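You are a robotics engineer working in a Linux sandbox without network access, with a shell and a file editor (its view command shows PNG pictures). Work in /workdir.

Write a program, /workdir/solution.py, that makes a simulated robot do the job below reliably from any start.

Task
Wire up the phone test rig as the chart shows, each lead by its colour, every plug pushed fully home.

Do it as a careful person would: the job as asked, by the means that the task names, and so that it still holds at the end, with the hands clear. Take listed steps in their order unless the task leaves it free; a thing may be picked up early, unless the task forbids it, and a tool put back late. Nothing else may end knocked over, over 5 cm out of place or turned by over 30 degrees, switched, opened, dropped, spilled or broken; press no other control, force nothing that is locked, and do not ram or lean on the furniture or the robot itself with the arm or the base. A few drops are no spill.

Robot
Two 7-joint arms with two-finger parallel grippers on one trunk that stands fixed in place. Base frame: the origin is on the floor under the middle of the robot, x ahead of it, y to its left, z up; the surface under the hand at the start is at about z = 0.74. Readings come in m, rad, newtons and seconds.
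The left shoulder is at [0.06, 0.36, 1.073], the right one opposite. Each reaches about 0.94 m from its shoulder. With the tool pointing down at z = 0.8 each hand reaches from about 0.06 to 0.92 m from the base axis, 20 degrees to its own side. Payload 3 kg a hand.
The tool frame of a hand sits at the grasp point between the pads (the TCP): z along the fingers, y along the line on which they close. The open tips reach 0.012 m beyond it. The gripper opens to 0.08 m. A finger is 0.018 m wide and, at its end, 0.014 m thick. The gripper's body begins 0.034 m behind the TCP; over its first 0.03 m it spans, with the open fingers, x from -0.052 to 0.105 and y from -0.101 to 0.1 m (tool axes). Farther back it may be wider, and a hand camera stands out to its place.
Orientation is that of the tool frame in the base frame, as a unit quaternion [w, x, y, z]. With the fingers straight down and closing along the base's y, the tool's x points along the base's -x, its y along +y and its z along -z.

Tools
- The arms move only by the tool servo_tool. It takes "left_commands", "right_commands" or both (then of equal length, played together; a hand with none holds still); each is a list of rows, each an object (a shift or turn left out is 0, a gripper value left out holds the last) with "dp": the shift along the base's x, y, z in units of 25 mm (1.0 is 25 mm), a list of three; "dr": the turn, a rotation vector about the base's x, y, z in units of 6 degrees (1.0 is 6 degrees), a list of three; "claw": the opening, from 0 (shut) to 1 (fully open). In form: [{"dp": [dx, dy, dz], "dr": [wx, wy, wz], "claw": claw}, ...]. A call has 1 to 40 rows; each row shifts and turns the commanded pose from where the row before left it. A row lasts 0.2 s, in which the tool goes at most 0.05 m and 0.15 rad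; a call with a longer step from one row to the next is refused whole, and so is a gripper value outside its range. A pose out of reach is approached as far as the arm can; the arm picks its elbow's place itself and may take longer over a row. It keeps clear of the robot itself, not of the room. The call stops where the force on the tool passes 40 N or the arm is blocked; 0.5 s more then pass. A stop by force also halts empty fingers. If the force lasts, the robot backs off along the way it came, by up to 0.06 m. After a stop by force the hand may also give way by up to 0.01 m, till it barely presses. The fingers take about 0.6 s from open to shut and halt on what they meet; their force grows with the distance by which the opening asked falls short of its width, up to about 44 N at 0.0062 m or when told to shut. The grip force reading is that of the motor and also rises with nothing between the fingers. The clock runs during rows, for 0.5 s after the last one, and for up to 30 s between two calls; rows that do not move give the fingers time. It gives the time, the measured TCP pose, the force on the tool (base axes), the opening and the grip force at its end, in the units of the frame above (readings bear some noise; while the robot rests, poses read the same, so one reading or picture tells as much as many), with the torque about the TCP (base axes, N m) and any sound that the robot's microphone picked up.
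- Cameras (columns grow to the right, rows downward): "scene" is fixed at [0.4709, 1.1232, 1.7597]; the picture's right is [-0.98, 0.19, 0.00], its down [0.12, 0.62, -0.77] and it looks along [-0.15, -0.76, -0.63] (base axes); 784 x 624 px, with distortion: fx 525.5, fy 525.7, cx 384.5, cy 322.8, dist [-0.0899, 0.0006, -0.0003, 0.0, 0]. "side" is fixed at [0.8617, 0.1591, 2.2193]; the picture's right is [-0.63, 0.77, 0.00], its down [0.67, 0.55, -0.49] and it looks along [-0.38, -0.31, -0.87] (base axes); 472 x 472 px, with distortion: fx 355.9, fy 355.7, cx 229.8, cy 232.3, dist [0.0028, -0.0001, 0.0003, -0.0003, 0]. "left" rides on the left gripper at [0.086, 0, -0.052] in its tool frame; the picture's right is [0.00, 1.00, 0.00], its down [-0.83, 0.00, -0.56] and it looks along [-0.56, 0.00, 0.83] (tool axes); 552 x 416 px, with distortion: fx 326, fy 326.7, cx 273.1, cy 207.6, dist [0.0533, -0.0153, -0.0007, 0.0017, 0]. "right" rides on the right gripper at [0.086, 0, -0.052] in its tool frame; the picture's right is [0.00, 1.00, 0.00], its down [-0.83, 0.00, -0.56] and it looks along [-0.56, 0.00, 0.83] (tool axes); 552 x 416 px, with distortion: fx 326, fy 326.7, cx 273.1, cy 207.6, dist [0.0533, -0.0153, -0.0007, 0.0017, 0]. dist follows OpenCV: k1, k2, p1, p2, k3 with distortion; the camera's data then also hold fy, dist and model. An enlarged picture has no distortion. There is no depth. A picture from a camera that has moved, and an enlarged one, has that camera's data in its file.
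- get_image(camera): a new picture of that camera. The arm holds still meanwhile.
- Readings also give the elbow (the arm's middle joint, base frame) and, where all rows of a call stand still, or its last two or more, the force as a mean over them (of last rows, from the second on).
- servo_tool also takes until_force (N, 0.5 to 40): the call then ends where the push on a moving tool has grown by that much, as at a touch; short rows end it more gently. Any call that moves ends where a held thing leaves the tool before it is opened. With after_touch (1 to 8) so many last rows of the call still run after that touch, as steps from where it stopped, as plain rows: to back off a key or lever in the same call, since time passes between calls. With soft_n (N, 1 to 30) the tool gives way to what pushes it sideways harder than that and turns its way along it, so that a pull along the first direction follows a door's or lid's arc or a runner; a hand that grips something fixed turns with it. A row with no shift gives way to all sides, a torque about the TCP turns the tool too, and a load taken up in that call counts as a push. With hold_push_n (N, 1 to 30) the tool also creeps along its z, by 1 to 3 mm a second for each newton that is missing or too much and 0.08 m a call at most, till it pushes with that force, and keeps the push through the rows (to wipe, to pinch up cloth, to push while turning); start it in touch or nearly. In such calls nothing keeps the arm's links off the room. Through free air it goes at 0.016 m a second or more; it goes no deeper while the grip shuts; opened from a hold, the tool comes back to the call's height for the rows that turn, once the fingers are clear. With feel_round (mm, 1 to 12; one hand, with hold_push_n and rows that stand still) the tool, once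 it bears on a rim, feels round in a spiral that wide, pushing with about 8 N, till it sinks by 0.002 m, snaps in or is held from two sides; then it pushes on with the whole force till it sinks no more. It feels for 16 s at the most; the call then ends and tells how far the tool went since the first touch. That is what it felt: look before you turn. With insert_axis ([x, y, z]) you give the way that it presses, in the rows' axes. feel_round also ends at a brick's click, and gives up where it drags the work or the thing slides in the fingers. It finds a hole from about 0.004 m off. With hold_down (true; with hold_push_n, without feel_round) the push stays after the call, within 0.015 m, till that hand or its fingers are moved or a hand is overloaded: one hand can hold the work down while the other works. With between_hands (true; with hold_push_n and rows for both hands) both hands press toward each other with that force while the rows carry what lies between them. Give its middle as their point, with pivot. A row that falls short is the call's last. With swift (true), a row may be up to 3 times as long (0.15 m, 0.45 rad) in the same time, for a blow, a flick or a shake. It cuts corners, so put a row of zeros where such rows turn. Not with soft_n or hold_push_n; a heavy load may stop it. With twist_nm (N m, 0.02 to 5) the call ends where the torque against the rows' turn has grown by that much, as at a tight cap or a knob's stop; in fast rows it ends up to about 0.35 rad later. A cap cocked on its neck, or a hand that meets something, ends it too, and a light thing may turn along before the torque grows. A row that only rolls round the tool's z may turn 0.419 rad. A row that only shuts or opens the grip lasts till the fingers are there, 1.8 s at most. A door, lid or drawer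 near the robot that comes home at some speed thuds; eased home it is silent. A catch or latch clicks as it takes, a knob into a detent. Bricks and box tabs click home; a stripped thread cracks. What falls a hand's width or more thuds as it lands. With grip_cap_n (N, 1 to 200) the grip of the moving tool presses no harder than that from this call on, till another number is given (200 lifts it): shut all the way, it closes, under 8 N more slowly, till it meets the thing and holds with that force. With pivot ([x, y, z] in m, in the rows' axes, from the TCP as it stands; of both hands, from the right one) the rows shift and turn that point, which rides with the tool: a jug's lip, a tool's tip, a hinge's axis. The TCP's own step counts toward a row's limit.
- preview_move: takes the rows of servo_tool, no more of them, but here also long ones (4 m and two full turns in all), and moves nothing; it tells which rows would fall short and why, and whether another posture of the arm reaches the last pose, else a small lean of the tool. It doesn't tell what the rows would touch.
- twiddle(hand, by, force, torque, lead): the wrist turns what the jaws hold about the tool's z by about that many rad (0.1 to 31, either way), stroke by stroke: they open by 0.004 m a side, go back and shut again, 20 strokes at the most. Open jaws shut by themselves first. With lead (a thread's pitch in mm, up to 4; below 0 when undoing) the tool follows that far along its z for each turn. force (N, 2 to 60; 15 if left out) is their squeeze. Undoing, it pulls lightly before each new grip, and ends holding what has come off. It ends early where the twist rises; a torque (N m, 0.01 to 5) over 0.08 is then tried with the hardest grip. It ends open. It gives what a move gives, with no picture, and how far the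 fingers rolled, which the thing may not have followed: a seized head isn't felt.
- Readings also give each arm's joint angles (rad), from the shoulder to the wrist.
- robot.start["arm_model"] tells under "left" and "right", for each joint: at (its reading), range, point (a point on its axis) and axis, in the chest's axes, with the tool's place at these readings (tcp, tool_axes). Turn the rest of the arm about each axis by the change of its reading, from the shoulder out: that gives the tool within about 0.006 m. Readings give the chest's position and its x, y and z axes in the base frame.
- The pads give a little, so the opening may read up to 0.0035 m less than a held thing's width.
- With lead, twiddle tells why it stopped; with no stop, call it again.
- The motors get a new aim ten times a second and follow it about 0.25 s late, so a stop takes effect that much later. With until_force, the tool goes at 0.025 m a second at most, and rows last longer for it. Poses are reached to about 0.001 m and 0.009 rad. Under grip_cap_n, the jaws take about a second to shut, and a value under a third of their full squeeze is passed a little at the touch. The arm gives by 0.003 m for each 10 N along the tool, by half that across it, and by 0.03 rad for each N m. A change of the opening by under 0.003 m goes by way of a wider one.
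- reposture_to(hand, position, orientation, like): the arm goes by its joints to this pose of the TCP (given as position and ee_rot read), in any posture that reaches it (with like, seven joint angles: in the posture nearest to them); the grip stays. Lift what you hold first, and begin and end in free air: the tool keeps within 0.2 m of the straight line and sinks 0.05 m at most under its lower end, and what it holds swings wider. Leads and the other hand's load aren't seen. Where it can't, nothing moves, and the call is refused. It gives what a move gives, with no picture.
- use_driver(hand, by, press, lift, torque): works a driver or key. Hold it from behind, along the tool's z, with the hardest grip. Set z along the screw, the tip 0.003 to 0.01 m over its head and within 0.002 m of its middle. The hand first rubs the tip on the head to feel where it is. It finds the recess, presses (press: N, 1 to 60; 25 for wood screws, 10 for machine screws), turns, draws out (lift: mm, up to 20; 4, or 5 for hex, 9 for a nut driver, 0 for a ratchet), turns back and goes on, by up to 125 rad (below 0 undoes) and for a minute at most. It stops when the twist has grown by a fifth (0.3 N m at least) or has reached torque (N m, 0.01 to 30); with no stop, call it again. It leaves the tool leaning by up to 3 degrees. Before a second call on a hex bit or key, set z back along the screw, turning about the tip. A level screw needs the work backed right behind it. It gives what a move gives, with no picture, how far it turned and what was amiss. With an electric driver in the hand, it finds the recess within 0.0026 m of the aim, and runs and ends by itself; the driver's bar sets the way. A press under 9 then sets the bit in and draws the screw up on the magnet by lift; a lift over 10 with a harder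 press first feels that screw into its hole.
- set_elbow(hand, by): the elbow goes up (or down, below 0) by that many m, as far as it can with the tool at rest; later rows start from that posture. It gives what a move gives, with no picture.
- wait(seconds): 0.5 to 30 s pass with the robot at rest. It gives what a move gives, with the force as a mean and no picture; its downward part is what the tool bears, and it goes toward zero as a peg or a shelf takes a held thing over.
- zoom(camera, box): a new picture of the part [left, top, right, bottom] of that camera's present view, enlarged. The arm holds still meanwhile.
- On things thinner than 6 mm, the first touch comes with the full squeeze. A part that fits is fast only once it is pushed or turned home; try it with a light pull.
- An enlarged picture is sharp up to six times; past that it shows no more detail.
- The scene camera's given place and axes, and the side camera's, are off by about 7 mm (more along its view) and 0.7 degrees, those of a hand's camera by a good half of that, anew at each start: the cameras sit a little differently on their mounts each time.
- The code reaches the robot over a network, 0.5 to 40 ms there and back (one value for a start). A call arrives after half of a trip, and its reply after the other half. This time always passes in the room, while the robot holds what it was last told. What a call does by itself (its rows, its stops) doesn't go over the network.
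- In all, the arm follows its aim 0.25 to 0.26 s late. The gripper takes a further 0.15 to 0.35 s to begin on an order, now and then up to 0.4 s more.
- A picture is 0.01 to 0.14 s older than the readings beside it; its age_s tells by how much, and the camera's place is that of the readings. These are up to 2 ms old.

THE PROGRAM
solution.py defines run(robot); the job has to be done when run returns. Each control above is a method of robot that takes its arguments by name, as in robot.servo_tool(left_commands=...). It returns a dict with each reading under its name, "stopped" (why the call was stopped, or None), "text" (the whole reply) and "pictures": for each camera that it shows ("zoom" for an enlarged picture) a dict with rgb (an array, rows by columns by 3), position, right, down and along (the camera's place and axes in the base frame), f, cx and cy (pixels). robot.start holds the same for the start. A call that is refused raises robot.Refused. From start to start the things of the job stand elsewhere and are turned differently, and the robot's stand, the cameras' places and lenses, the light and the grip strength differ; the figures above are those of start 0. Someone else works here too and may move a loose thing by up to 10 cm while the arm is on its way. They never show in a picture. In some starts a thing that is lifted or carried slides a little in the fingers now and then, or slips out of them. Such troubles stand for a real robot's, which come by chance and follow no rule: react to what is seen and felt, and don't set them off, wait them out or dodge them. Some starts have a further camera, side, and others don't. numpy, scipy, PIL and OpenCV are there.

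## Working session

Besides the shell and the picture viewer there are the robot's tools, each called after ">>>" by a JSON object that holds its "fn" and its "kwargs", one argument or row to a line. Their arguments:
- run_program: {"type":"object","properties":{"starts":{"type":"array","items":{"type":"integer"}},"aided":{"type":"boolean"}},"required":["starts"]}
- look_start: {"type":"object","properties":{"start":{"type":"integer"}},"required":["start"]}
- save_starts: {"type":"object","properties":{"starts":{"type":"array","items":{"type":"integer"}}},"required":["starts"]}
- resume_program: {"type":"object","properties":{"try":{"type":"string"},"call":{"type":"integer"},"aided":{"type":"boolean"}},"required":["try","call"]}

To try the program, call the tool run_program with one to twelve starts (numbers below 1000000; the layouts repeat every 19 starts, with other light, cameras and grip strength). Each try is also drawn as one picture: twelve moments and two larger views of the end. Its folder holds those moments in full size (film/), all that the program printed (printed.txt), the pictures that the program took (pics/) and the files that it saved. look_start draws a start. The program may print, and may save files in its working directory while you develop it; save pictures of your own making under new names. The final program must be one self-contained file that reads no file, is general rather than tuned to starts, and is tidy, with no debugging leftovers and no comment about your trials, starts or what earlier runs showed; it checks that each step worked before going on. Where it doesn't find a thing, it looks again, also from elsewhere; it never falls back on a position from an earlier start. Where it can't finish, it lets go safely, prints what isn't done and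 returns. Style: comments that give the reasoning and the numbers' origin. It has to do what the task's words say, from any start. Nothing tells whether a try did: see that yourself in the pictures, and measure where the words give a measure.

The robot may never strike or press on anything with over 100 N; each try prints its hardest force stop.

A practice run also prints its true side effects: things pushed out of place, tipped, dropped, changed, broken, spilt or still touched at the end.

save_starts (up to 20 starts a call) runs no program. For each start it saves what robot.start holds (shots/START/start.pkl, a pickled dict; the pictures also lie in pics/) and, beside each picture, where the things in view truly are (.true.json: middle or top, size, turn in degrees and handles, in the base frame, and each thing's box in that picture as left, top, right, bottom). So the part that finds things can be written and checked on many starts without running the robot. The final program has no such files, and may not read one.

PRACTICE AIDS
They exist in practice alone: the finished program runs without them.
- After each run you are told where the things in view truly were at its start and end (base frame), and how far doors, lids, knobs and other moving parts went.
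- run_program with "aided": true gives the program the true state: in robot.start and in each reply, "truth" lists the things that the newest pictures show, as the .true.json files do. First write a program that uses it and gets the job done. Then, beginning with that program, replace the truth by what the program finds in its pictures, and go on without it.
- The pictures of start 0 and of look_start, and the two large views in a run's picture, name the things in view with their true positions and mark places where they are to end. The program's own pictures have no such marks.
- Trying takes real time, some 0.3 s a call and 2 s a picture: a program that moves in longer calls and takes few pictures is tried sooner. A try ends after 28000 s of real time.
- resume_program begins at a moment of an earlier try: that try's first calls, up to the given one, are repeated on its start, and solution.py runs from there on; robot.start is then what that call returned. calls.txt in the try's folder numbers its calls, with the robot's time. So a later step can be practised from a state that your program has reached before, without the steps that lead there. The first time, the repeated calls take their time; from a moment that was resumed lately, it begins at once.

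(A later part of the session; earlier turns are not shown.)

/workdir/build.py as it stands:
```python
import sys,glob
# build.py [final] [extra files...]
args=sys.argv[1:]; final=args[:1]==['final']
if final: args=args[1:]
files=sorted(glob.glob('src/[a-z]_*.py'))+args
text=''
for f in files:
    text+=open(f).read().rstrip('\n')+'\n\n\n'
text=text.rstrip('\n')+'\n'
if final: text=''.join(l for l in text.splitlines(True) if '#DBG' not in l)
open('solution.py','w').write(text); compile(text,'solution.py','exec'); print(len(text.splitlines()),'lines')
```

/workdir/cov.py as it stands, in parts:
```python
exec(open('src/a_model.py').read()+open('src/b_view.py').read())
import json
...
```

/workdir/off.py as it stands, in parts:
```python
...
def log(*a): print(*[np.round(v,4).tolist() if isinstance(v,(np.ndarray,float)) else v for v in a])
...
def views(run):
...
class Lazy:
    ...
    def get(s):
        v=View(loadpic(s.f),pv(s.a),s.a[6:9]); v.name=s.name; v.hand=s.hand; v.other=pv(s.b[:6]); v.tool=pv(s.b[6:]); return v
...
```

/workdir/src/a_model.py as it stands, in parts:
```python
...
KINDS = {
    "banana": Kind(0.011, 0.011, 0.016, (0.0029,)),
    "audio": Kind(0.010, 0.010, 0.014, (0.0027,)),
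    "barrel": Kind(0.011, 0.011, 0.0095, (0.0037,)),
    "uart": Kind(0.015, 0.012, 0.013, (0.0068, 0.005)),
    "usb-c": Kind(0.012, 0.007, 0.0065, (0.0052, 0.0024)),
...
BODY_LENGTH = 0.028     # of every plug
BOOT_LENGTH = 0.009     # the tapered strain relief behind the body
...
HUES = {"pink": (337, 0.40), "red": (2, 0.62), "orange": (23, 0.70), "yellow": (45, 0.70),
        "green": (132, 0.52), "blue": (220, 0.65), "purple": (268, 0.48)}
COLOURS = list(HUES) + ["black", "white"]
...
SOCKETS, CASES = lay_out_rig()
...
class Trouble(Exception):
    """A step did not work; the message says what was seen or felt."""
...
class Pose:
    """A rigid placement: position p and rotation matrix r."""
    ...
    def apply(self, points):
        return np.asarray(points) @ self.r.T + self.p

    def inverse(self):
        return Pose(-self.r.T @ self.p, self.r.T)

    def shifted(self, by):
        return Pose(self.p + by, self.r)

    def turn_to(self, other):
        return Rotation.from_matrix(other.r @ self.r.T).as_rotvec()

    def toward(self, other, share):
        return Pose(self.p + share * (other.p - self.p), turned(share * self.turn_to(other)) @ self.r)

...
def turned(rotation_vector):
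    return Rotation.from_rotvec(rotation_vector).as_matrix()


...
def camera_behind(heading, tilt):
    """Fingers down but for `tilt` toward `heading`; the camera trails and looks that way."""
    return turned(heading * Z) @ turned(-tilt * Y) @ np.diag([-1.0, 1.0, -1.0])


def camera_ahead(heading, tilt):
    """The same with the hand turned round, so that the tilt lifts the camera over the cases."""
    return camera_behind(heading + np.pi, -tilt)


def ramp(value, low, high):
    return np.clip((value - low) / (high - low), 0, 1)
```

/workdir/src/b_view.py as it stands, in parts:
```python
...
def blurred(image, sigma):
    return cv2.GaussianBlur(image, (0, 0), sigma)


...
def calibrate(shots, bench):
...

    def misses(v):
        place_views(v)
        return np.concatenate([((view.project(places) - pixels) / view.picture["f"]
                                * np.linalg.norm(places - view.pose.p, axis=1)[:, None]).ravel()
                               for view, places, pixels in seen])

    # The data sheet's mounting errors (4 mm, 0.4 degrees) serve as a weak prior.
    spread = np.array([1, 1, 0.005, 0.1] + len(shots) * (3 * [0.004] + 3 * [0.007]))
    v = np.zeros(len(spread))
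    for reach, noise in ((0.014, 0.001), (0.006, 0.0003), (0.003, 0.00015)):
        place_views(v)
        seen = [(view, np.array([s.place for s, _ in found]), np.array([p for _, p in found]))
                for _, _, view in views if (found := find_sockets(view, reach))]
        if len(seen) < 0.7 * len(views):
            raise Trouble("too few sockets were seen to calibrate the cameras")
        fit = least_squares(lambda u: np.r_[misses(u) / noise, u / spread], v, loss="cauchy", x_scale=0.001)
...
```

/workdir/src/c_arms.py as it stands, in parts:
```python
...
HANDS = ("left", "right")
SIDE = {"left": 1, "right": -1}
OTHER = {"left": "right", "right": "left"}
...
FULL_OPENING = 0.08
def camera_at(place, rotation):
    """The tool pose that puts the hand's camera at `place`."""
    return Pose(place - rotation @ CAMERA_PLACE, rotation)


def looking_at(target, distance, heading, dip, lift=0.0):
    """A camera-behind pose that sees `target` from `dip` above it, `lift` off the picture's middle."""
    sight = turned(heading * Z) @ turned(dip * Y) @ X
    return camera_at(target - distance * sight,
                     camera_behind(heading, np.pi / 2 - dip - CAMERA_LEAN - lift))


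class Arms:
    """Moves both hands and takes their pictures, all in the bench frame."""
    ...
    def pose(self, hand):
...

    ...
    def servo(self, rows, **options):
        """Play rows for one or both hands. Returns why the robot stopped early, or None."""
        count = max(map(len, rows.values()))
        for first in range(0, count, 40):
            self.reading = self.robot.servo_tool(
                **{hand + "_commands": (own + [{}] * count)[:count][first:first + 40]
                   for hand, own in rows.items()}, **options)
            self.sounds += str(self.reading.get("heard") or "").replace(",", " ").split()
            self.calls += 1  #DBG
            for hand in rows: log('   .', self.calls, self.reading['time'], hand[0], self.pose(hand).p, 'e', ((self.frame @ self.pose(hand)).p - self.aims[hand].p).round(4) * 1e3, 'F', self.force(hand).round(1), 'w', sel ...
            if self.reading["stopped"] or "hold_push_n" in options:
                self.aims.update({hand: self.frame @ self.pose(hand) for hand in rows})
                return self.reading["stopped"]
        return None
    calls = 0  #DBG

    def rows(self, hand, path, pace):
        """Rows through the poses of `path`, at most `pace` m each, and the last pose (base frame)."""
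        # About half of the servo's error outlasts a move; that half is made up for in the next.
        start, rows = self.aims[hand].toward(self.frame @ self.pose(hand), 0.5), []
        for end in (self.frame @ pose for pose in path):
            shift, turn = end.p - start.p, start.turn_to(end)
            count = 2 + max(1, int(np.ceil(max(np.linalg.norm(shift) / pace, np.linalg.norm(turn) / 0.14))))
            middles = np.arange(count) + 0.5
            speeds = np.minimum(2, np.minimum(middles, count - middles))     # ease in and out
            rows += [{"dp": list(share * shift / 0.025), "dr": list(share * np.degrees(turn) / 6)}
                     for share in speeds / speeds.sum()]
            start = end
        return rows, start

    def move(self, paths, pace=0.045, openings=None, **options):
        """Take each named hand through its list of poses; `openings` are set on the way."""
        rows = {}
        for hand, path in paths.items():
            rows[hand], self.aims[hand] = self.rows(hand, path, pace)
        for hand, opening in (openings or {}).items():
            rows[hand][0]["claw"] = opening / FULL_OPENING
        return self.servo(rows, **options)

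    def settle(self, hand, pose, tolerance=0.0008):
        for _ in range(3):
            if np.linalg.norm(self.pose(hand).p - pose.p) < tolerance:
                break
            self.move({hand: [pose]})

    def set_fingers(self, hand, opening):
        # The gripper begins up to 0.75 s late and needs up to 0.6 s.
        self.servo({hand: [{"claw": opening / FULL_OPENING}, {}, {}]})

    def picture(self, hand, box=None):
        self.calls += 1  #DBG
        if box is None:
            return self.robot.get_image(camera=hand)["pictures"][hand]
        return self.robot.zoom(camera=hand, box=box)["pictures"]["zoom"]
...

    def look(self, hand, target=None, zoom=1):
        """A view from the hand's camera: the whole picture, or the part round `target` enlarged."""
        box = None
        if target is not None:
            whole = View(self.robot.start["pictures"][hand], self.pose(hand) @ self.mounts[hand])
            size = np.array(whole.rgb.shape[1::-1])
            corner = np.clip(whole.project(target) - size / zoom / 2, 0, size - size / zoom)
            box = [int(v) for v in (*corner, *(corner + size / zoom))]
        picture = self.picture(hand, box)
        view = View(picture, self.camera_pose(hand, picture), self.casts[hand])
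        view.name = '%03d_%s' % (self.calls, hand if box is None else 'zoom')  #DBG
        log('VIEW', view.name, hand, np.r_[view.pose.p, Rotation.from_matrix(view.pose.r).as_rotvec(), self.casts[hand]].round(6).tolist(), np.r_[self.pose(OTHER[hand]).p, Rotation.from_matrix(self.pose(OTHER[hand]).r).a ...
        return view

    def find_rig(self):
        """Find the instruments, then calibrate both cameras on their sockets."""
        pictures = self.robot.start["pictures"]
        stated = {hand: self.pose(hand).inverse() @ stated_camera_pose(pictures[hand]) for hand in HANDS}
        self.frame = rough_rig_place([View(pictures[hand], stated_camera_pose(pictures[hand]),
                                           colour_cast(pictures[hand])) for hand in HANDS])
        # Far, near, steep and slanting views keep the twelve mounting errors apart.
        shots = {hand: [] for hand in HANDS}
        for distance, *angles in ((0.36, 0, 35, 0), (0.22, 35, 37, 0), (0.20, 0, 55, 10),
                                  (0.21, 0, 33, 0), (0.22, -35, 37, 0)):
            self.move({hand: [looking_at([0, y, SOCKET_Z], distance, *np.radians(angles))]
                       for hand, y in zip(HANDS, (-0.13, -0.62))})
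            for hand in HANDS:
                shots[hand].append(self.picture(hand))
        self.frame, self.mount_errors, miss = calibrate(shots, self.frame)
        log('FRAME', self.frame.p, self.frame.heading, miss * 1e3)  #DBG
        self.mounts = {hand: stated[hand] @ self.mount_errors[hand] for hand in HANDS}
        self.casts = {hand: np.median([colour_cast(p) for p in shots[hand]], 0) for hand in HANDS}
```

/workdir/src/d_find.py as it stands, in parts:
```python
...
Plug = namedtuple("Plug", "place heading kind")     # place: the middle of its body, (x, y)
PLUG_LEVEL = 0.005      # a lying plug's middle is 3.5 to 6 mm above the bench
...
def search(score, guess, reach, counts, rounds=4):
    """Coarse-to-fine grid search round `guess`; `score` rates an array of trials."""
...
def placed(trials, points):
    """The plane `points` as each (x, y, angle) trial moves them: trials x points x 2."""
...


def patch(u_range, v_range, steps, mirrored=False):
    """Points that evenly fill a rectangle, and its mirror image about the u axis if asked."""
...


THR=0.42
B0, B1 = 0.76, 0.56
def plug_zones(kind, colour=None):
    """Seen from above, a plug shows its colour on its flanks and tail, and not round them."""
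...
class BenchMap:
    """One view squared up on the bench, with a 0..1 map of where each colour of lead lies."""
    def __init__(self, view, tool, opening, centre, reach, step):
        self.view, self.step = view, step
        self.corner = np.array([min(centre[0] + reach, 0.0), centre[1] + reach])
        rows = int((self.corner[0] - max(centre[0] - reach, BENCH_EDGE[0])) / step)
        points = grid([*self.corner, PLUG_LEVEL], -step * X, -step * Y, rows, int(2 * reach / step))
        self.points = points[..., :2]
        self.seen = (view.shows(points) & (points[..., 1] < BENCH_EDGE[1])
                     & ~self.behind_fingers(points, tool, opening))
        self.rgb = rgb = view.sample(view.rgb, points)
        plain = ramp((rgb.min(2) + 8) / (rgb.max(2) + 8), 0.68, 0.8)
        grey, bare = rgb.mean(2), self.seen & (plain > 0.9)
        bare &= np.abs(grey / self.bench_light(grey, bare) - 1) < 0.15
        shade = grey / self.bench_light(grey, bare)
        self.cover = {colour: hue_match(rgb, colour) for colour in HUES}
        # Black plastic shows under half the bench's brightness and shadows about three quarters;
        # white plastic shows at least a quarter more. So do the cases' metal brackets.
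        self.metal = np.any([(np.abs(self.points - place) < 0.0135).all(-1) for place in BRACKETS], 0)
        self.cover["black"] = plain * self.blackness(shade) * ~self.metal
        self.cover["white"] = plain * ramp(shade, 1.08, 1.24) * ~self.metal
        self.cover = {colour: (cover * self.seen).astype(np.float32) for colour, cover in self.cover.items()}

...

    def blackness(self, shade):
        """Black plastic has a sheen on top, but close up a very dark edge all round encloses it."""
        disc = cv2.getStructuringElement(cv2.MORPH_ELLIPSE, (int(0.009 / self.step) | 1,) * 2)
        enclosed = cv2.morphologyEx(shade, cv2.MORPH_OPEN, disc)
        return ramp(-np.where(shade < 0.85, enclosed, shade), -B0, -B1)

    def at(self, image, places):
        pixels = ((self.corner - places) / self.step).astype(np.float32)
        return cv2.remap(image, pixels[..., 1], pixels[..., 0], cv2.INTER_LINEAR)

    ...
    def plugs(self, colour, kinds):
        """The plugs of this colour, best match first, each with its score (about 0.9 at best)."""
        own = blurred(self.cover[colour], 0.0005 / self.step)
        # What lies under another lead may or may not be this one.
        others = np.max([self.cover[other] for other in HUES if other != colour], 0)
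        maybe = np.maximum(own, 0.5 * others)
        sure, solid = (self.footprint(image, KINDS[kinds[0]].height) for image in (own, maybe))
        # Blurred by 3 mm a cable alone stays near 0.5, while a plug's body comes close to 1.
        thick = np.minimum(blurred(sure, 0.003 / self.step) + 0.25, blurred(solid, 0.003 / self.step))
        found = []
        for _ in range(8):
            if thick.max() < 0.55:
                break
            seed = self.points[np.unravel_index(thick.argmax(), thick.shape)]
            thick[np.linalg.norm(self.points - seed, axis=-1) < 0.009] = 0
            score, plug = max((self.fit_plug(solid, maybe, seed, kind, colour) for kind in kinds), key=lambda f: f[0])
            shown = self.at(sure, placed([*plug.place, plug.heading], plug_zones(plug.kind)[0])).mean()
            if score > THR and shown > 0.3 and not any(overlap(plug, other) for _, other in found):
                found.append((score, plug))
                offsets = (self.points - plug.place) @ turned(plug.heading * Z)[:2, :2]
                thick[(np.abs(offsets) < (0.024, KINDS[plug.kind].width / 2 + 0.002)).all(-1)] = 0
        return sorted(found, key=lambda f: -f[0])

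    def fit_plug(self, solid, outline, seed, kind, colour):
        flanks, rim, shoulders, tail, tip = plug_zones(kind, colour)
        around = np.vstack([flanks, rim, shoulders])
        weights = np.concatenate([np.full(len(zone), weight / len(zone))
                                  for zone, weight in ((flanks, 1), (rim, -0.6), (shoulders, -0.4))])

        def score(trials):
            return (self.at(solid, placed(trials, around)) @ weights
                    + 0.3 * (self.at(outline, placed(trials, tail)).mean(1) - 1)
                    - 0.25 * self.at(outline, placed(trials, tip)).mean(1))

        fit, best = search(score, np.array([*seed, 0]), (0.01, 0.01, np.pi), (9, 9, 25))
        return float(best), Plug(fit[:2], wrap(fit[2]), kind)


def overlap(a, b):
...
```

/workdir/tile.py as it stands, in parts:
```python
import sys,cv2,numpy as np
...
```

```bash
cd /workdir; python3 - <<'EOF'
s=open('src/d_find.py').read()
a=s.index('    def blackness'); b=s.index('    def at(self')
s=s[:a]+s[b:]
s=s.replace('self.blackness(shade) * ~self.metal','ramp(-shade, -B0, -B1) * ~self.metal')
s=s.replace('''        self.cover = {colour: (cover * self''','''        self.dark_lines = ramp(blurred(shade, 0.0025 / self.step) - blurred(shade, 0.0005 / self.step), -0.2, 0.2).astype(np.float32)
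        self.cover = {colour: (cover * self''')
s=s.replace('''        # Blurred by 3 mm''','''        # Soft shadows pass for black, but they make neither a thin dark tail nor a thin bright tip.
        thin = 2 * self.dark_lines - 0.8 if colour == "black" else maybe
        # Blurred by 3 mm''').replace('self.fit_plug(solid, maybe,','self.fit_plug(solid, thin,')
s=s.replace('''        fit, best = search(score, np.array([*seed, 0]), (0.01, 0.01, np.pi), (9, 9, 25))
''','''        rough, _ = search(score, np.array([*seed, 0]), (0.009, 0.009, np.pi), (7, 7, 25), rounds=1)
        fit, best = max((search(score, rough + (0, 0, flip), (0.005, 0.005, 0.25), (9, 9, 7), rounds=3)
                         for flip in (0, np.pi)), key=lambda f: f[1])
''')
open('src/d_find.py','w').write(s)
EOF
cat > t6.py <<'EOF'
import off
from off import *
off.THR=0.25
data=[]
for s in (1,3,4,7,8,11):
    V=views(f'008_start{s}')
    for k in (0,2,4): data.append((s,k,V[k].get()))
for off.B0,off.B1 in ((.76,.56),(.82,.62)):
  for s,k,v in data:
        m=BenchMap(v,v.tool,.08,(-.15,v.pose.p[1]),.2,.001) if k<4 else BenchMap(v,v.tool,.08,(-.12,0),.07,.0005)
        f=[(a,p) for a,p in m.plugs('black',['banana']) if p.place[0]<-.01]
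        if f: print(s,k,' '.join('%d(%d,%d,%d)'%(a*100,*(p.place*1e3),np.degrees(p.heading)) for a,p in f[:3]),end=' | ')
  print('\n')
EOF
python3 t6.py
```

```text
1 0 85(-81,51,9) 77(-74,11,6) 45(-193,-7,-173) | 1 2 40(-259,-118,151) | 1 4 52(-150,-3,-166) 44(-99,47,-161) 41(-107,2,0) | 3 0 65(-202,-91,-3) 45(-198,-133,-3) 32(-63,-32,145) | 3 2 83(-201,-136,1) 74(-199,-94,2) 30(-260,-116,-25) | 4 0 64(-164,9,-26) 52(-180,-24,-15) | 4 4 78(-163,9,-25) 50(-175,-29,-30) | 7 0 83(-97,9,-12) 76(-106,-31,-13) | 7 4 62(-97,9,-11) 58(-110,-30,-15) 42(-146,-18,-4) | 8 0 82(-195,-37,34) 73(-219,-3,35) 38(-83,-59,-5) | 8 4 26(-179,-25,-145) | 11 0 73(-142,8,-7) 71(-151,-19,-3) 48(-297,-15,-15) | 11 2 29(-170,-110,135) | 11 4 81(-142,9,-8) 79(-151,-19,-4) | 

1 0 80(-81,51,9) 75(-75,10,6) 40(-138,-63,174) | 1 2 40(-259,-118,152) | 1 4 53(-149,-3,-166) 51(-138,-62,5) 47(-99,48,-160) | 3 0 72(-203,-91,-3) 51(-199,-133,-3) 36(-62,-32,144) | 3 2 81(-201,-136,1) 72(-198,-94,2) 30(-252,-120,-26) | 4 0 60(-164,9,-26) 48(-183,-22,-13) | 4 4 73(-163,9,-25) 45(-177,-29,-28) | 7 0 74(-98,9,-12) 67(-107,-31,-13) | 7 4 65(-110,-30,-15) 64(-109,12,-9) 42(-146,-18,-4) | 8 0 81(-196,-37,34) 63(-218,-2,35) | 8 4 29(-179,-25,-142) | 11 0 69(-156,-19,-3) 68(-142,8,-7) 52(-297,-15,-15) | 11 2 26(-170,-110,-31) | 11 4 76(-142,9,-7) 75(-151,-19,-4) | 
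```

```bash
cd /workdir; grep -A3 "^TEST.* 1 tip" runs/007_start0/log.txt | cut -c1-700; sed -n 56,62p runs/005_start0/log.txt | cut -c1-400;  sed -n 76,80p runs/005_start0/log.txt | cut -c1-600; grep -h "stopped in\|stopped" runs/00[4-7]*/log.txt | grep -v TEST | sed 's/.*stopped/stopped/' | cut -c1-330 | sed 's/[0-9]\+/N/g' | sort | uniq -c
```

```text
TEST 2.8 2.6 0 0 0 1 tip [7.7 0.1 1.6] [-1.4, -0.2, 0.7] snap 108.2 stopped in row 3 (right hand): it sank and bears again, or is held from two sides; the com ['heard: snap', 'stopped in row 3 (right hand): it sank and bears again, or is held from two sides; the commanded pose is now the measured one']
 r 110.2 [0.6828, -0.1046, 0.7864] e [ 0.2  0.6 -0.9] [-2.  0. -0.] F [-0.4, -0.5, -0.4] w 0.0115 44.5  [('heard', 'pop')]
   out [-5.8  0.7  0.7] [-0.4, -0.5, -0.4] pop 
 r 111.0 [0.6832, -0.1033, 0.7876] e [ 0.6  0.  -1.1] [0. 0. 0.] F [-0.6, -0.2, 0.0] w 0.0115 44.2  
--
TEST 2.3 2.3 0 0 0 1 tip [14.1  0.1  0.9] [-1.6, -0.6, 0.2] snap 231.2 stopped in row 3 (right hand): it sank and bears again, or is held from two sides; the com ['heard: snap', 'stopped in row 3 (right hand): it sank and bears again, or is held from two sides; the commanded pose is now the measured one']
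 r 234.0 [0.6777, -0.028, 0.7844] e [ 0.6  1.1 -0.6] [0. 0. 0.] F [0.2, 0.1, 0.4] w 0.0142 43.8  [('heard', 'pop')]
   out [-5.4  1.2  0.3] [0.2, 0.1, 0.4] pop 
 r 234.7 [0.678, -0.0267, 0.7865] e [ 0.9  0.5 -0.6] [-2.  0. -0.] F [0.2, 0.1, -0.1] w 0.0142 44.0  
feel l 79.2 [0.701, 0.2332, 0.7912] e [25.7 -1.9  4.1] [18.  1. -2.] F [-1.5, -0.9, 0.9] w 0.0002 33.7 stopped in row 3 (left hand): the force on the tool passed its limit at 40 N (the readings are from after the stop); the commanded pose is now the measured one [('the left tool went since the first touch', [-0.0001, -0.0025, 0.0052]), ('stops so far', '1, the hardest at 40 N'), ('stopped in row 3
time: 79.2
left_position: [0.701, 0.2332, 0.7912]
left_ee_rot: [-0.007, 0.991, 0.0, 0.131]
left_contact_force: [-1.5, -0.9, 0.9]
left_mean force: [-6.82, 0.66, 0.23]
left_torque: [0.01, 0.0, -0.02]
left joints allow a turn about the tool's z of: [1.396, -5.76]
the left tool went since the first touch: [-0.0001, -0.0025, 0.0052]
chest position: [-0.0001, -0.0, 1.0733]
chest axes: [[1.0, 0.0, 0.0], [0.0, 1.0, 0.0], [0.0, 0.0, 1.0]]
stops so far: 1, the hardest at 40 N
      1 stopped in row N (left hand)', 'the force on the tool passed its limit at N N (the readings are from after the stop); the commanded pose is now the measured one')]
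      1 stopped in row N (left hand): the force on the tool passed its limit at N N (the readings are from after the stop); the commanded pose is now the measured one
     18 stopped in row N (right hand)', "the force on the tool changed by as much as was asked; the commanded pose now lies on the row's line, as far along as the tool got")]
```

```bash
cd /workdir; python3 - <<'EOF'
s=open('src/c_arms.py').read()
a=s.index('    def rows(self'); b=s.index('    def settle')
s=s[:a]+'''    def move(self, paths, pace=0.045, openings=None, **options):
        """Take the named hands through their lists of poses in step, at most `pace` m a row."""
        rows = {hand: [] for hand in paths}
        for hand in paths:
            # About half of the servo's error outlasts a move; that half is made up for in the next.
            self.aims[hand] = self.aims[hand].toward(self.frame @ self.pose(hand), 0.5)
        for poses in zip(*paths.values()):
            steps = {}
            for hand, pose in zip(paths, poses):
                start, self.aims[hand] = self.aims[hand], self.frame @ pose
                steps[hand] = self.aims[hand].p - start.p, start.turn_to(self.aims[hand])
            needed = max(max(np.linalg.norm(shift) / pace, np.linalg.norm(turn) / 0.14)
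                         for shift, turn in steps.values())
            middles = np.arange(int(needed) + 3) + 0.5
            speeds = np.minimum(2, np.minimum(middles, middles[::-1]))      # ease in and out
            for hand, (shift, turn) in steps.items():
                rows[hand] += [{"dp": list(share * shift / 0.025), "dr": list(share * np.degrees(turn) / 6)}
                               for share in speeds / speeds.sum()]
        for hand, opening in (openings or {}).items():
            rows[hand][0]["claw"] = opening / FULL_OPENING
        return self.servo(rows, **options)

'''+s[b:]
s=s.replace('''        self.calls += 1  #DBG
        if box is None:''','''        self.calls += 1  #DBG
        if self.frame_known is None: log('SHOT')  #DBG
        if box is None:''').replace("    calls = 0  #DBG","    calls, frame_known = 0, None  #DBG").replace("        log('FRAME'","        self.frame_known = True  #DBG\n        log('FRAME'")
s=s.replace("def look(self, hand, target=None, zoom=1):","def look(self, hand, target=None, zoom=1):").replace(".round(6).tolist())  #DBG\n        return view",".round(6).tolist(), self.tag)  #DBG\n        return view").replace("calls, frame_known = 0, None","calls, frame_known, tag = 0, None, ''")
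open('src/c_arms.py','w').write(s)
s=open('src/d_find.py').read()
s=s.replace("THR=0.42\nB0, B1 = 0.76, 0.56\n","").replace("-B0, -B1","-0.76, -0.56").replace("score > THR","score > 0.45")
open('src/d_find.py','w').write(s)
s=open('src/b_view.py').read()
s=s.replace("[1, 1, 0.005, 0.1]","[1, 1, 0.002, 0.1]")
open('src/b_view.py','w').write(s)
EOF
cat > src/e_grip.py <<'EOF'
# ---------------------------------------------------------------------------------------------
# Where the hand fits
# ---------------------------------------------------------------------------------------------

FINGER_REACH, FINGER_HALF_WIDTH, FINGER_THICKNESS = 0.012, 0.009, 0.014
TILTS = np.radians([15, 20, 25, 30, 35])


def prism(outline, half_width):
    """Points, 6 mm apart, on a part with this outline in the tool's x-z plane."""
    sides = [np.linspace(a, b, int(np.hypot(*np.subtract(a, b)) / 0.006) + 2)
             for a, b in zip(outline, outline[1:])]
    across = np.linspace(-half_width, half_width, int(half_width / 0.003) + 2)
    return np.array([(x, y, z) for x, z in np.vstack(sides) for y in across])


HAND_SHAPE = np.vstack([
    prism([(-0.021, -0.1), (-0.021, -0.034), (0.021, -0.034), (0.021, -0.1)], 0.103),   # body
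    prism([(-0.052, -0.081), (-0.052, -0.043), (-0.029, -0.043)], 0.016),               # box on its back
    prism([(0.021, -0.082), (0.072, -0.063), (0.095, -0.048), (0.108, -0.069)], 0.016)])  # camera


def hand_shape(opening):
    """Points on the hand in its own frame; the fingers thicken to 27 mm toward the body."""
    finger = np.array([(x, opening / 2 + share * np.interp(-z, (0.01, 0.03), (FINGER_THICKNESS, 0.027)), z)
                       for x in (-FINGER_HALF_WIDTH, 0, FINGER_HALF_WIDTH) for share in (0, 0.5, 1)
                       for z in np.linspace(-0.034, FINGER_REACH, 9)])
    return np.vstack([HAND_SHAPE, finger, finger * (1, -1, 1)])


def obstacles(plugged):
    """Boxes round all that is rigid: the cases, the fixture's clamp and the plugs in sockets."""
    low, high = CASES["FIXTURE"]
    boxes = [*CASES.values(), (low + (0.04, 0.03, 0), high + (0, -0.03, 0.013))]
    for socket in plugged:
        half = np.array([0, KINDS[socket.kind].width, KINDS[socket.kind].height]) / 2
        boxes.append((socket.place - half - (BODY_LENGTH + BOOT_LENGTH) * X, socket.place + half))
    return np.array(boxes)


def clearance(tool, opening, boxes):
    points = tool.apply(hand_shape(opening))[:, None]
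    return np.maximum(boxes[:, 0] - points, points - boxes[:, 1]).max(-1).min()


def grip_pose(place, heading, tilt, gap=0.001):
    """The tool with its fingertips centred on `place` and their lowest edge `gap` over the bench."""
    rotation = camera_ahead(heading, tilt)
    tips = np.array([*place, gap + FINGER_HALF_WIDTH * abs(np.sin(tilt))])
    return Pose(tips - FINGER_REACH * rotation[:, 2], rotation)


def lying(plug):
    """The pose of a plug that lies flat: x along it toward the tip, z up."""
    return Pose([*plug.place, KINDS[plug.kind].height / 2], turned(plug.heading * Z))


Grip = namedtuple("Grip", "cost tool opening clutter")


def plan_grip(plug, colour, bench, boxes, headings):
    """The best way to take a plug by its body with the hand turned within `headings`, or None."""
    width = KINDS[plug.kind].width
    along = np.array([np.cos(plug.heading), np.sin(plug.heading)])
    offsets = np.abs((bench.points - plug.place) @ turned(plug.heading * Z)[:2, :2])
    itself = (offsets < (0.03, width / 2 + (0.005 if colour == "black" else 0.002))).all(-1)
    others = bench.others(colour) * ~itself | 0 if False else np.maximum(
        np.max([bench.cover[c] for c in HUES if c != colour], 0),
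        np.max([bench.cover[c] for c in {colour, "black", "white"}], 0) * ~itself).astype(np.float32)
    options = []
    for skew, back, room in product(np.radians([0, 10, -10, 20, -20, 32, -32]),
                                    (0.002, 0.005, -0.001), (0.005, 0.003)):
        heading, place = plug.heading + skew, plug.place - back * along
        if not headings[0] <= heading <= headings[1]:
            continue
        opening = width + 2 * room + 0.02 * abs(np.sin(skew))
        under = patch((-0.0105, 0.0105), (0, opening / 2 + FINGER_THICKNESS + 0.001), (0.001, 0.001), mirrored=True)
        clutter = bench.at(others, placed([*place, heading], under)).sum()      # mm^2
        cost = clutter / 20 + 6 * abs(skew) + 300 * abs(back - 0.002) + 400 * (0.005 - room)
        options.append((cost, place, heading, opening, clutter))
    best = None
    for cost, place, heading, opening, clutter in sorted(options, key=lambda option: option[0]):
        for tilt in TILTS:
            total = cost + 5 * (tilt - TILTS[0])
            if best and total >= best.cost:
                break
            tool = grip_pose(place, heading, tilt)
            if all(clearance(tool.shifted(rise * Z), opening, boxes) > 0.0025 for rise in (0, 0.015, 0.03)):
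                best = Grip(total, tool, opening, clutter)
    return best
EOF
cat > src/g_job.py <<'EOF'
# ---------------------------------------------------------------------------------------------
# The job
# ---------------------------------------------------------------------------------------------

WIRING = {"red": (1, 2), "yellow": (3, 6), "green": (4, 7), "black": (0, 5), "orange": (14, 17),
          "purple": (13, 16), "pink": (9, 12), "blue": (8, 11), "white": (10, 15)}
WATCH_DISTANCE = 0.31
TRAVEL_Z = 0.10


class Job:
    def __init__(self, robot):
        self.arms = Arms(robot)
        self.hand = None            # the working hand; the other one watches it
        self.plugged = {}           # socket name -> colour
        self.sightings = {}         # colour -> where its loose plugs were last seen
        self.wiring = {colour: [SOCKETS[i] for i in pair] for colour, pair in WIRING.items()}

    # ----- getting about -----

    def watch_pose(self, y):
        """Where the other hand stands to see a plug held at `y` from the side, out of the way."""
        heading = -SIDE[self.hand] * -np.pi / 2
        return looking_at(np.array([-0.15, y, TRAVEL_Z]), WATCH_DISTANCE, heading, np.radians(15), np.radians(10))

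    def travel(self, *path, opening=None, pace=0.045):
        self.arms.move({self.hand: path, OTHER[self.hand]: [self.watch_pose(pose.p[1]) for pose in path]},
                       pace, openings=None if opening is None else {self.hand: opening})

    def overview_pose(self, y):
        return camera_at(np.array([-0.05, y, 0.26]), camera_ahead(0, TILTS[0]))

    def use(self, hand, y):
        """Make `hand` the working one, over `y`."""
        if hand != self.hand:
            self.hand = hand
        self.travel(self.overview_pose(y), opening=FULL_OPENING)

    def boxes(self):
        return obstacles([socket for socket in SOCKETS if socket.name in self.plugged])

    def headings(self, hand, y):
        """The headings that the hand's last joint allows it at `y`."""
        inward = np.arctan2(0.36 - SIDE[hand] * (self.arms.frame.p[1] + y), 0.5)
        return sorted(SIDE[hand] * np.array([-np.radians(38) - inward, np.radians(100)]))

    # ----- looking -----

    def map_from(self, hand, centre=None):
        self.arms.tag = 'over' if centre is None else 'close %.4f %.4f' % tuple(centre)  #DBG
        if centre is None:
            view = self.arms.look(hand)
            centre, reach, step = (-0.15, view.pose.p[1]), 0.22, 0.001
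        else:
            view, reach, step = self.arms.look(hand, [*centre, PLUG_LEVEL], 1.5), 0.065, 0.0005
        return BenchMap(view, self.arms.pose(hand), self.arms.width(hand), centre, reach, step)

    def loose_plugs(self, bench, colour):
        kinds = sorted({socket.kind for socket in self.wiring[colour] if socket.name not in self.plugged})
        if not kinds:
            return []
        eye = bench.view.pose.p
        middles = [socket.place - BODY_LENGTH / 2 * X for socket in SOCKETS if socket.name in self.plugged
                   and (colour not in HUES or self.plugged[socket.name] == colour)]
        seated = [Plug((eye + (m - eye) * (eye[2] - PLUG_LEVEL) / (eye[2] - m[2]))[:2], 0, None) for m in middles]
        return [(score, plug) for score, plug in bench.plugs(colour, kinds)
                if plug.place[0] < -0.008 and not any(overlap(plug, other) for other in seated)]

    def survey(self):
        arms = self.arms
        ys = {"left": (-0.02, -0.26), "right": (-0.5, -0.74)}
        # Each wrist can turn round only by way of the other hand's side.
        arms.move({hand: [Pose([-0.13, ys[hand][0], 0.19], camera_behind(-SIDE[hand] * np.pi / 2, 0))]
                   for hand in HANDS})
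        found = {colour: [] for colour in COLOURS}
        for stop in range(2):
            arms.move({hand: [self.overview_pose(ys[hand][stop])] for hand in HANDS})
            for hand in HANDS:
                bench = self.map_from(hand)
                for colour in COLOURS:
                    found[colour] += self.loose_plugs(bench, colour)
        for colour in COLOURS:
            if found[colour]:
                self.sightings[colour] = max(found[colour], key=lambda f: f[0])[1].place
        log('SURVEY', {c: p.round(3).tolist() for c, p in self.sightings.items()})  #DBG

    # ----- one plug -----

    def plug_in(self, colour):
        arms = self.arms
        free = [socket for socket in self.wiring[colour] if socket.name not in self.plugged]
        y = self.sightings.get(colour, free[0].place)[1]
        middle = np.mean([y] + [socket.place[1] for socket in self.wiring[colour]])
        self.use("left" if middle + arms.frame.p[1] > 0 else "right", y)
        hand = self.hand
        found = self.loose_plugs(self.map_from(hand), colour)[:len(free)]
        log('FOUND', colour, [(round(s, 2), p.place.round(3).tolist(), round(np.degrees(p.heading)), p.kind) for s, p in found])  #DBG
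        if not found:
            raise Trouble(f"no loose {colour} plug was seen")
        plugs = sorted((plug for _, plug in found), key=lambda plug: -plug.place[1])
        pairs = list(zip(plugs, free))
        plug, socket = max(pairs, key=lambda pair: abs(pair[0].place[1] - pair[1].place[1]))
        self.sightings[colour] = plug.place
        eye = np.array([min(plug.place[0], -0.04), plug.place[1], 0.17])
        self.travel(camera_at(eye, camera_ahead(0, TILTS[0])))
        bench = self.map_from(hand, plug.place)
        near = [(s, p) for s, p in self.loose_plugs(bench, colour) if np.linalg.norm(p.place - plug.place) < 0.015]
        log('CLOSE', colour, [(round(s, 2), p.place.round(4).tolist(), round(np.degrees(p.heading)), p.kind) for s, p in near])  #DBG
        if not near:
            raise Trouble(f"the {colour} plug was not there on a closer look")
        plug = near[0][1]
        if socket.kind != plug.kind:
            socket = next(s for s in free if s.kind == plug.kind)
        grip = plan_grip(plug, colour, bench, self.boxes(), self.headings(hand, plug.place[1]))
        if grip is None:
            raise Trouble(f"the {colour} plug cannot be reached")
        log('GRIP', grip.cost, grip.clutter, grip.opening, np.degrees(np.arccos(-grip.tool.r[2, 2])), np.degrees(grip.tool.heading))  #DBG
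        self.travel(grip.tool.shifted(0.07 * Z), opening=grip.opening)
        arms.move({hand: [grip.tool.shifted(0.018 * Z)]}, 0.02)
        arms.settle(hand, grip.tool.shifted(0.018 * Z))
        arms.move({hand: [grip.tool]}, 0.005, until_force=8)
        arms.set_fingers(hand, 0)
        tool = arms.pose(hand)
        held = tool.inverse() @ lying(plug._replace(heading=grip.tool.heading))
        held.p[1] = 0
        log('HELD', arms.width(hand), held.p)  #DBG
        if abs(arms.width(hand) + 0.0007 - KINDS[plug.kind].width) > 0.0018:
            raise Trouble(f"the fingers closed to {arms.width(hand):.4f} m on the {colour} plug")
        shown = Pose([-0.13, socket.place[1], TRAVEL_Z]) @ held.inverse()
        arms.move({hand: [grip.tool.shifted(0.06 * Z)]}, 0.02)
        self.travel(shown, pace=0.03)
        arms.tag = 'side %s %s %s' % (colour, plug.kind, ' '.join('%.5f' % v for v in np.r_[held.p, Rotation.from_matrix(held.r).as_rotvec()]))  #DBG
        arms.look(OTHER[hand], (arms.pose(hand) @ held).p, 3)
        kind = KINDS[plug.kind]
        before = Pose(socket.place - (BODY_LENGTH / 2 + kind.tip + 0.003) * X) @ held.inverse()
        arms.move({hand: [before.shifted(-0.02 * X)]}, 0.02)
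        arms.move({hand: [before]}, 0.008, until_force=10)
        arms.settle(hand, before)
        arms.sounds.clear()
        start = (arms.pose(hand) @ held).p - socket.place
        arms.servo({hand: [{}] * 3}, hold_push_n=15, feel_round=4, insert_axis=list(arms.frame.r[:, 0]))
        off = (arms.pose(hand) @ held).p - socket.place + BODY_LENGTH / 2 * X
        log('INSERT', colour, socket.name, hand, 'start', start[1:] * 1e3, 'end', off * 1e3, arms.sounds, arms.reading['time'])  #DBG
        if "snap" not in arms.sounds:
            arms.move({hand: [before.shifted(-0.02 * X)]}, 0.008)
            self.travel(grip_pose((-0.14, socket.place[1]), 0, TILTS[0], 0.012))
            raise Trouble(f"the {colour} plug did not snap into {socket.name}")
        self.plugged[socket.name] = colour
        arms.set_fingers(hand, kind.width + 0.008)
        arms.move({hand: [arms.pose(hand).shifted((-0.012, 0, 0.045))]}, 0.015)

    def recover(self):
        arms, hand = self.arms, self.hand
        if arms.width(hand) < 0.03:
            arms.set_fingers(hand, max(arms.width(hand) + 0.008, 0.02))
        tool = arms.pose(hand)
        if tool.p[2] < TRAVEL_Z:
            arms.move({hand: [tool.shifted((TRAVEL_Z - tool.p[2]) * Z)]}, 0.02)

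    def work(self):
        self.arms.find_rig()
        self.survey()
        for colour in self.wiring:
            failures = 0
            while failures < 2 and any(socket.name not in self.plugged for socket in self.wiring[colour]):
                log('=====', colour, self.arms.reading['time'])  #DBG
                try:
                    self.plug_in(colour)
                except Trouble as trouble:
                    log('TROUBLE', trouble)  #DBG
                    failures += 1
                    self.recover()
        for y in (-0.7, -0.4, -0.1):
            self.use("left" if y + self.arms.frame.p[1] > 0 else "right", y)
            self.map_from(self.hand)
        print(len(self.plugged), "plugged")


def run(robot):
    Job(robot).work()
EOF
python3 - <<'EOF'
s=open('/workdir/src/e_grip.py').read()
s=s.replace("others = bench.others(colour) * ~itself | 0 if False else np.maximum(","others = np.maximum(")
open('/workdir/src/e_grip.py','w').write(s)
EOF
cat > t7.py <<'EOF'
from off import *
import time
v=views('008_start11')[5].get(); m=BenchMap(v,v.tool,.08,(-.14,-.56),.065,.0005)
for s,p in m.plugs('white',['usb-a','usb-c']):
    t=time.time(); g=plan_grip(p,'white',m,obstacles([]),(-1,1)); log(s,p.place,p.heading,p.kind,g.cost,g.clutter,g.opening,g.tool.p,g.tool.heading,time.time()-t)
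for t in TILTS:
    for k,s in (('banana',SOCKETS[0]),('usb-c',SOCKETS[10])):
        p=Plug(np.array([-.1,0]),0,k); held=grip_pose(p.place-[.002,0],0,t).inverse()@lying(p)
        log(np.degrees(t),k,held.p,clearance(Pose(s.place-.014*X)@held.inverse(),.02,obstacles([SOCKETS[1],SOCKETS[9]])))
j=Job.__new__(Job)
for j.hand in HANDS: w=j.watch_pose(0); log(w.p,w.r[:,2])
EOF
python3 t7.py; python3 build.py
```

```text
0.5464 [-0.1829, -0.5107] 0.241 usb-c 6.6907 133.81464 0.022 [-0.1878, -0.5119, 0.0149] 0.241 0.0768
0.5345 [-0.1764, -0.5526] 0.1993 usb-a 5.6777 113.55498 0.026 [-0.1814, -0.5536, 0.0149] 0.1993 0.0761
15.0 banana [0.0025, -0.0, 0.0104] 0.0073
15.0 usb-c [0.002, -0.0, 0.0124] 0.0073
20.0 banana [0.0024, -0.0, 0.0113] 0.0075
20.0 usb-c [0.0017, -0.0, 0.0132] 0.0075
25.0 banana [0.0021, -0.0, 0.0122] 0.0078
25.0 usb-c [0.0013, -0.0, 0.014] 0.0078
30.0 banana [0.0017, -0.0, 0.013] 0.0082
30.0 usb-c [0.0007, -0.0, 0.0147] 0.0082
35.0 banana [0.0013, -0.0, 0.0137] 0.0085
35.0 usb-c [0.0001, -0.0, 0.0153] 0.0086
[-0.15, -0.1989, 0.18] [0.0, 0.515, -0.8572]
[-0.15, 0.1989, 0.18] [0.0, -0.515, -0.8572]
882 lines
```

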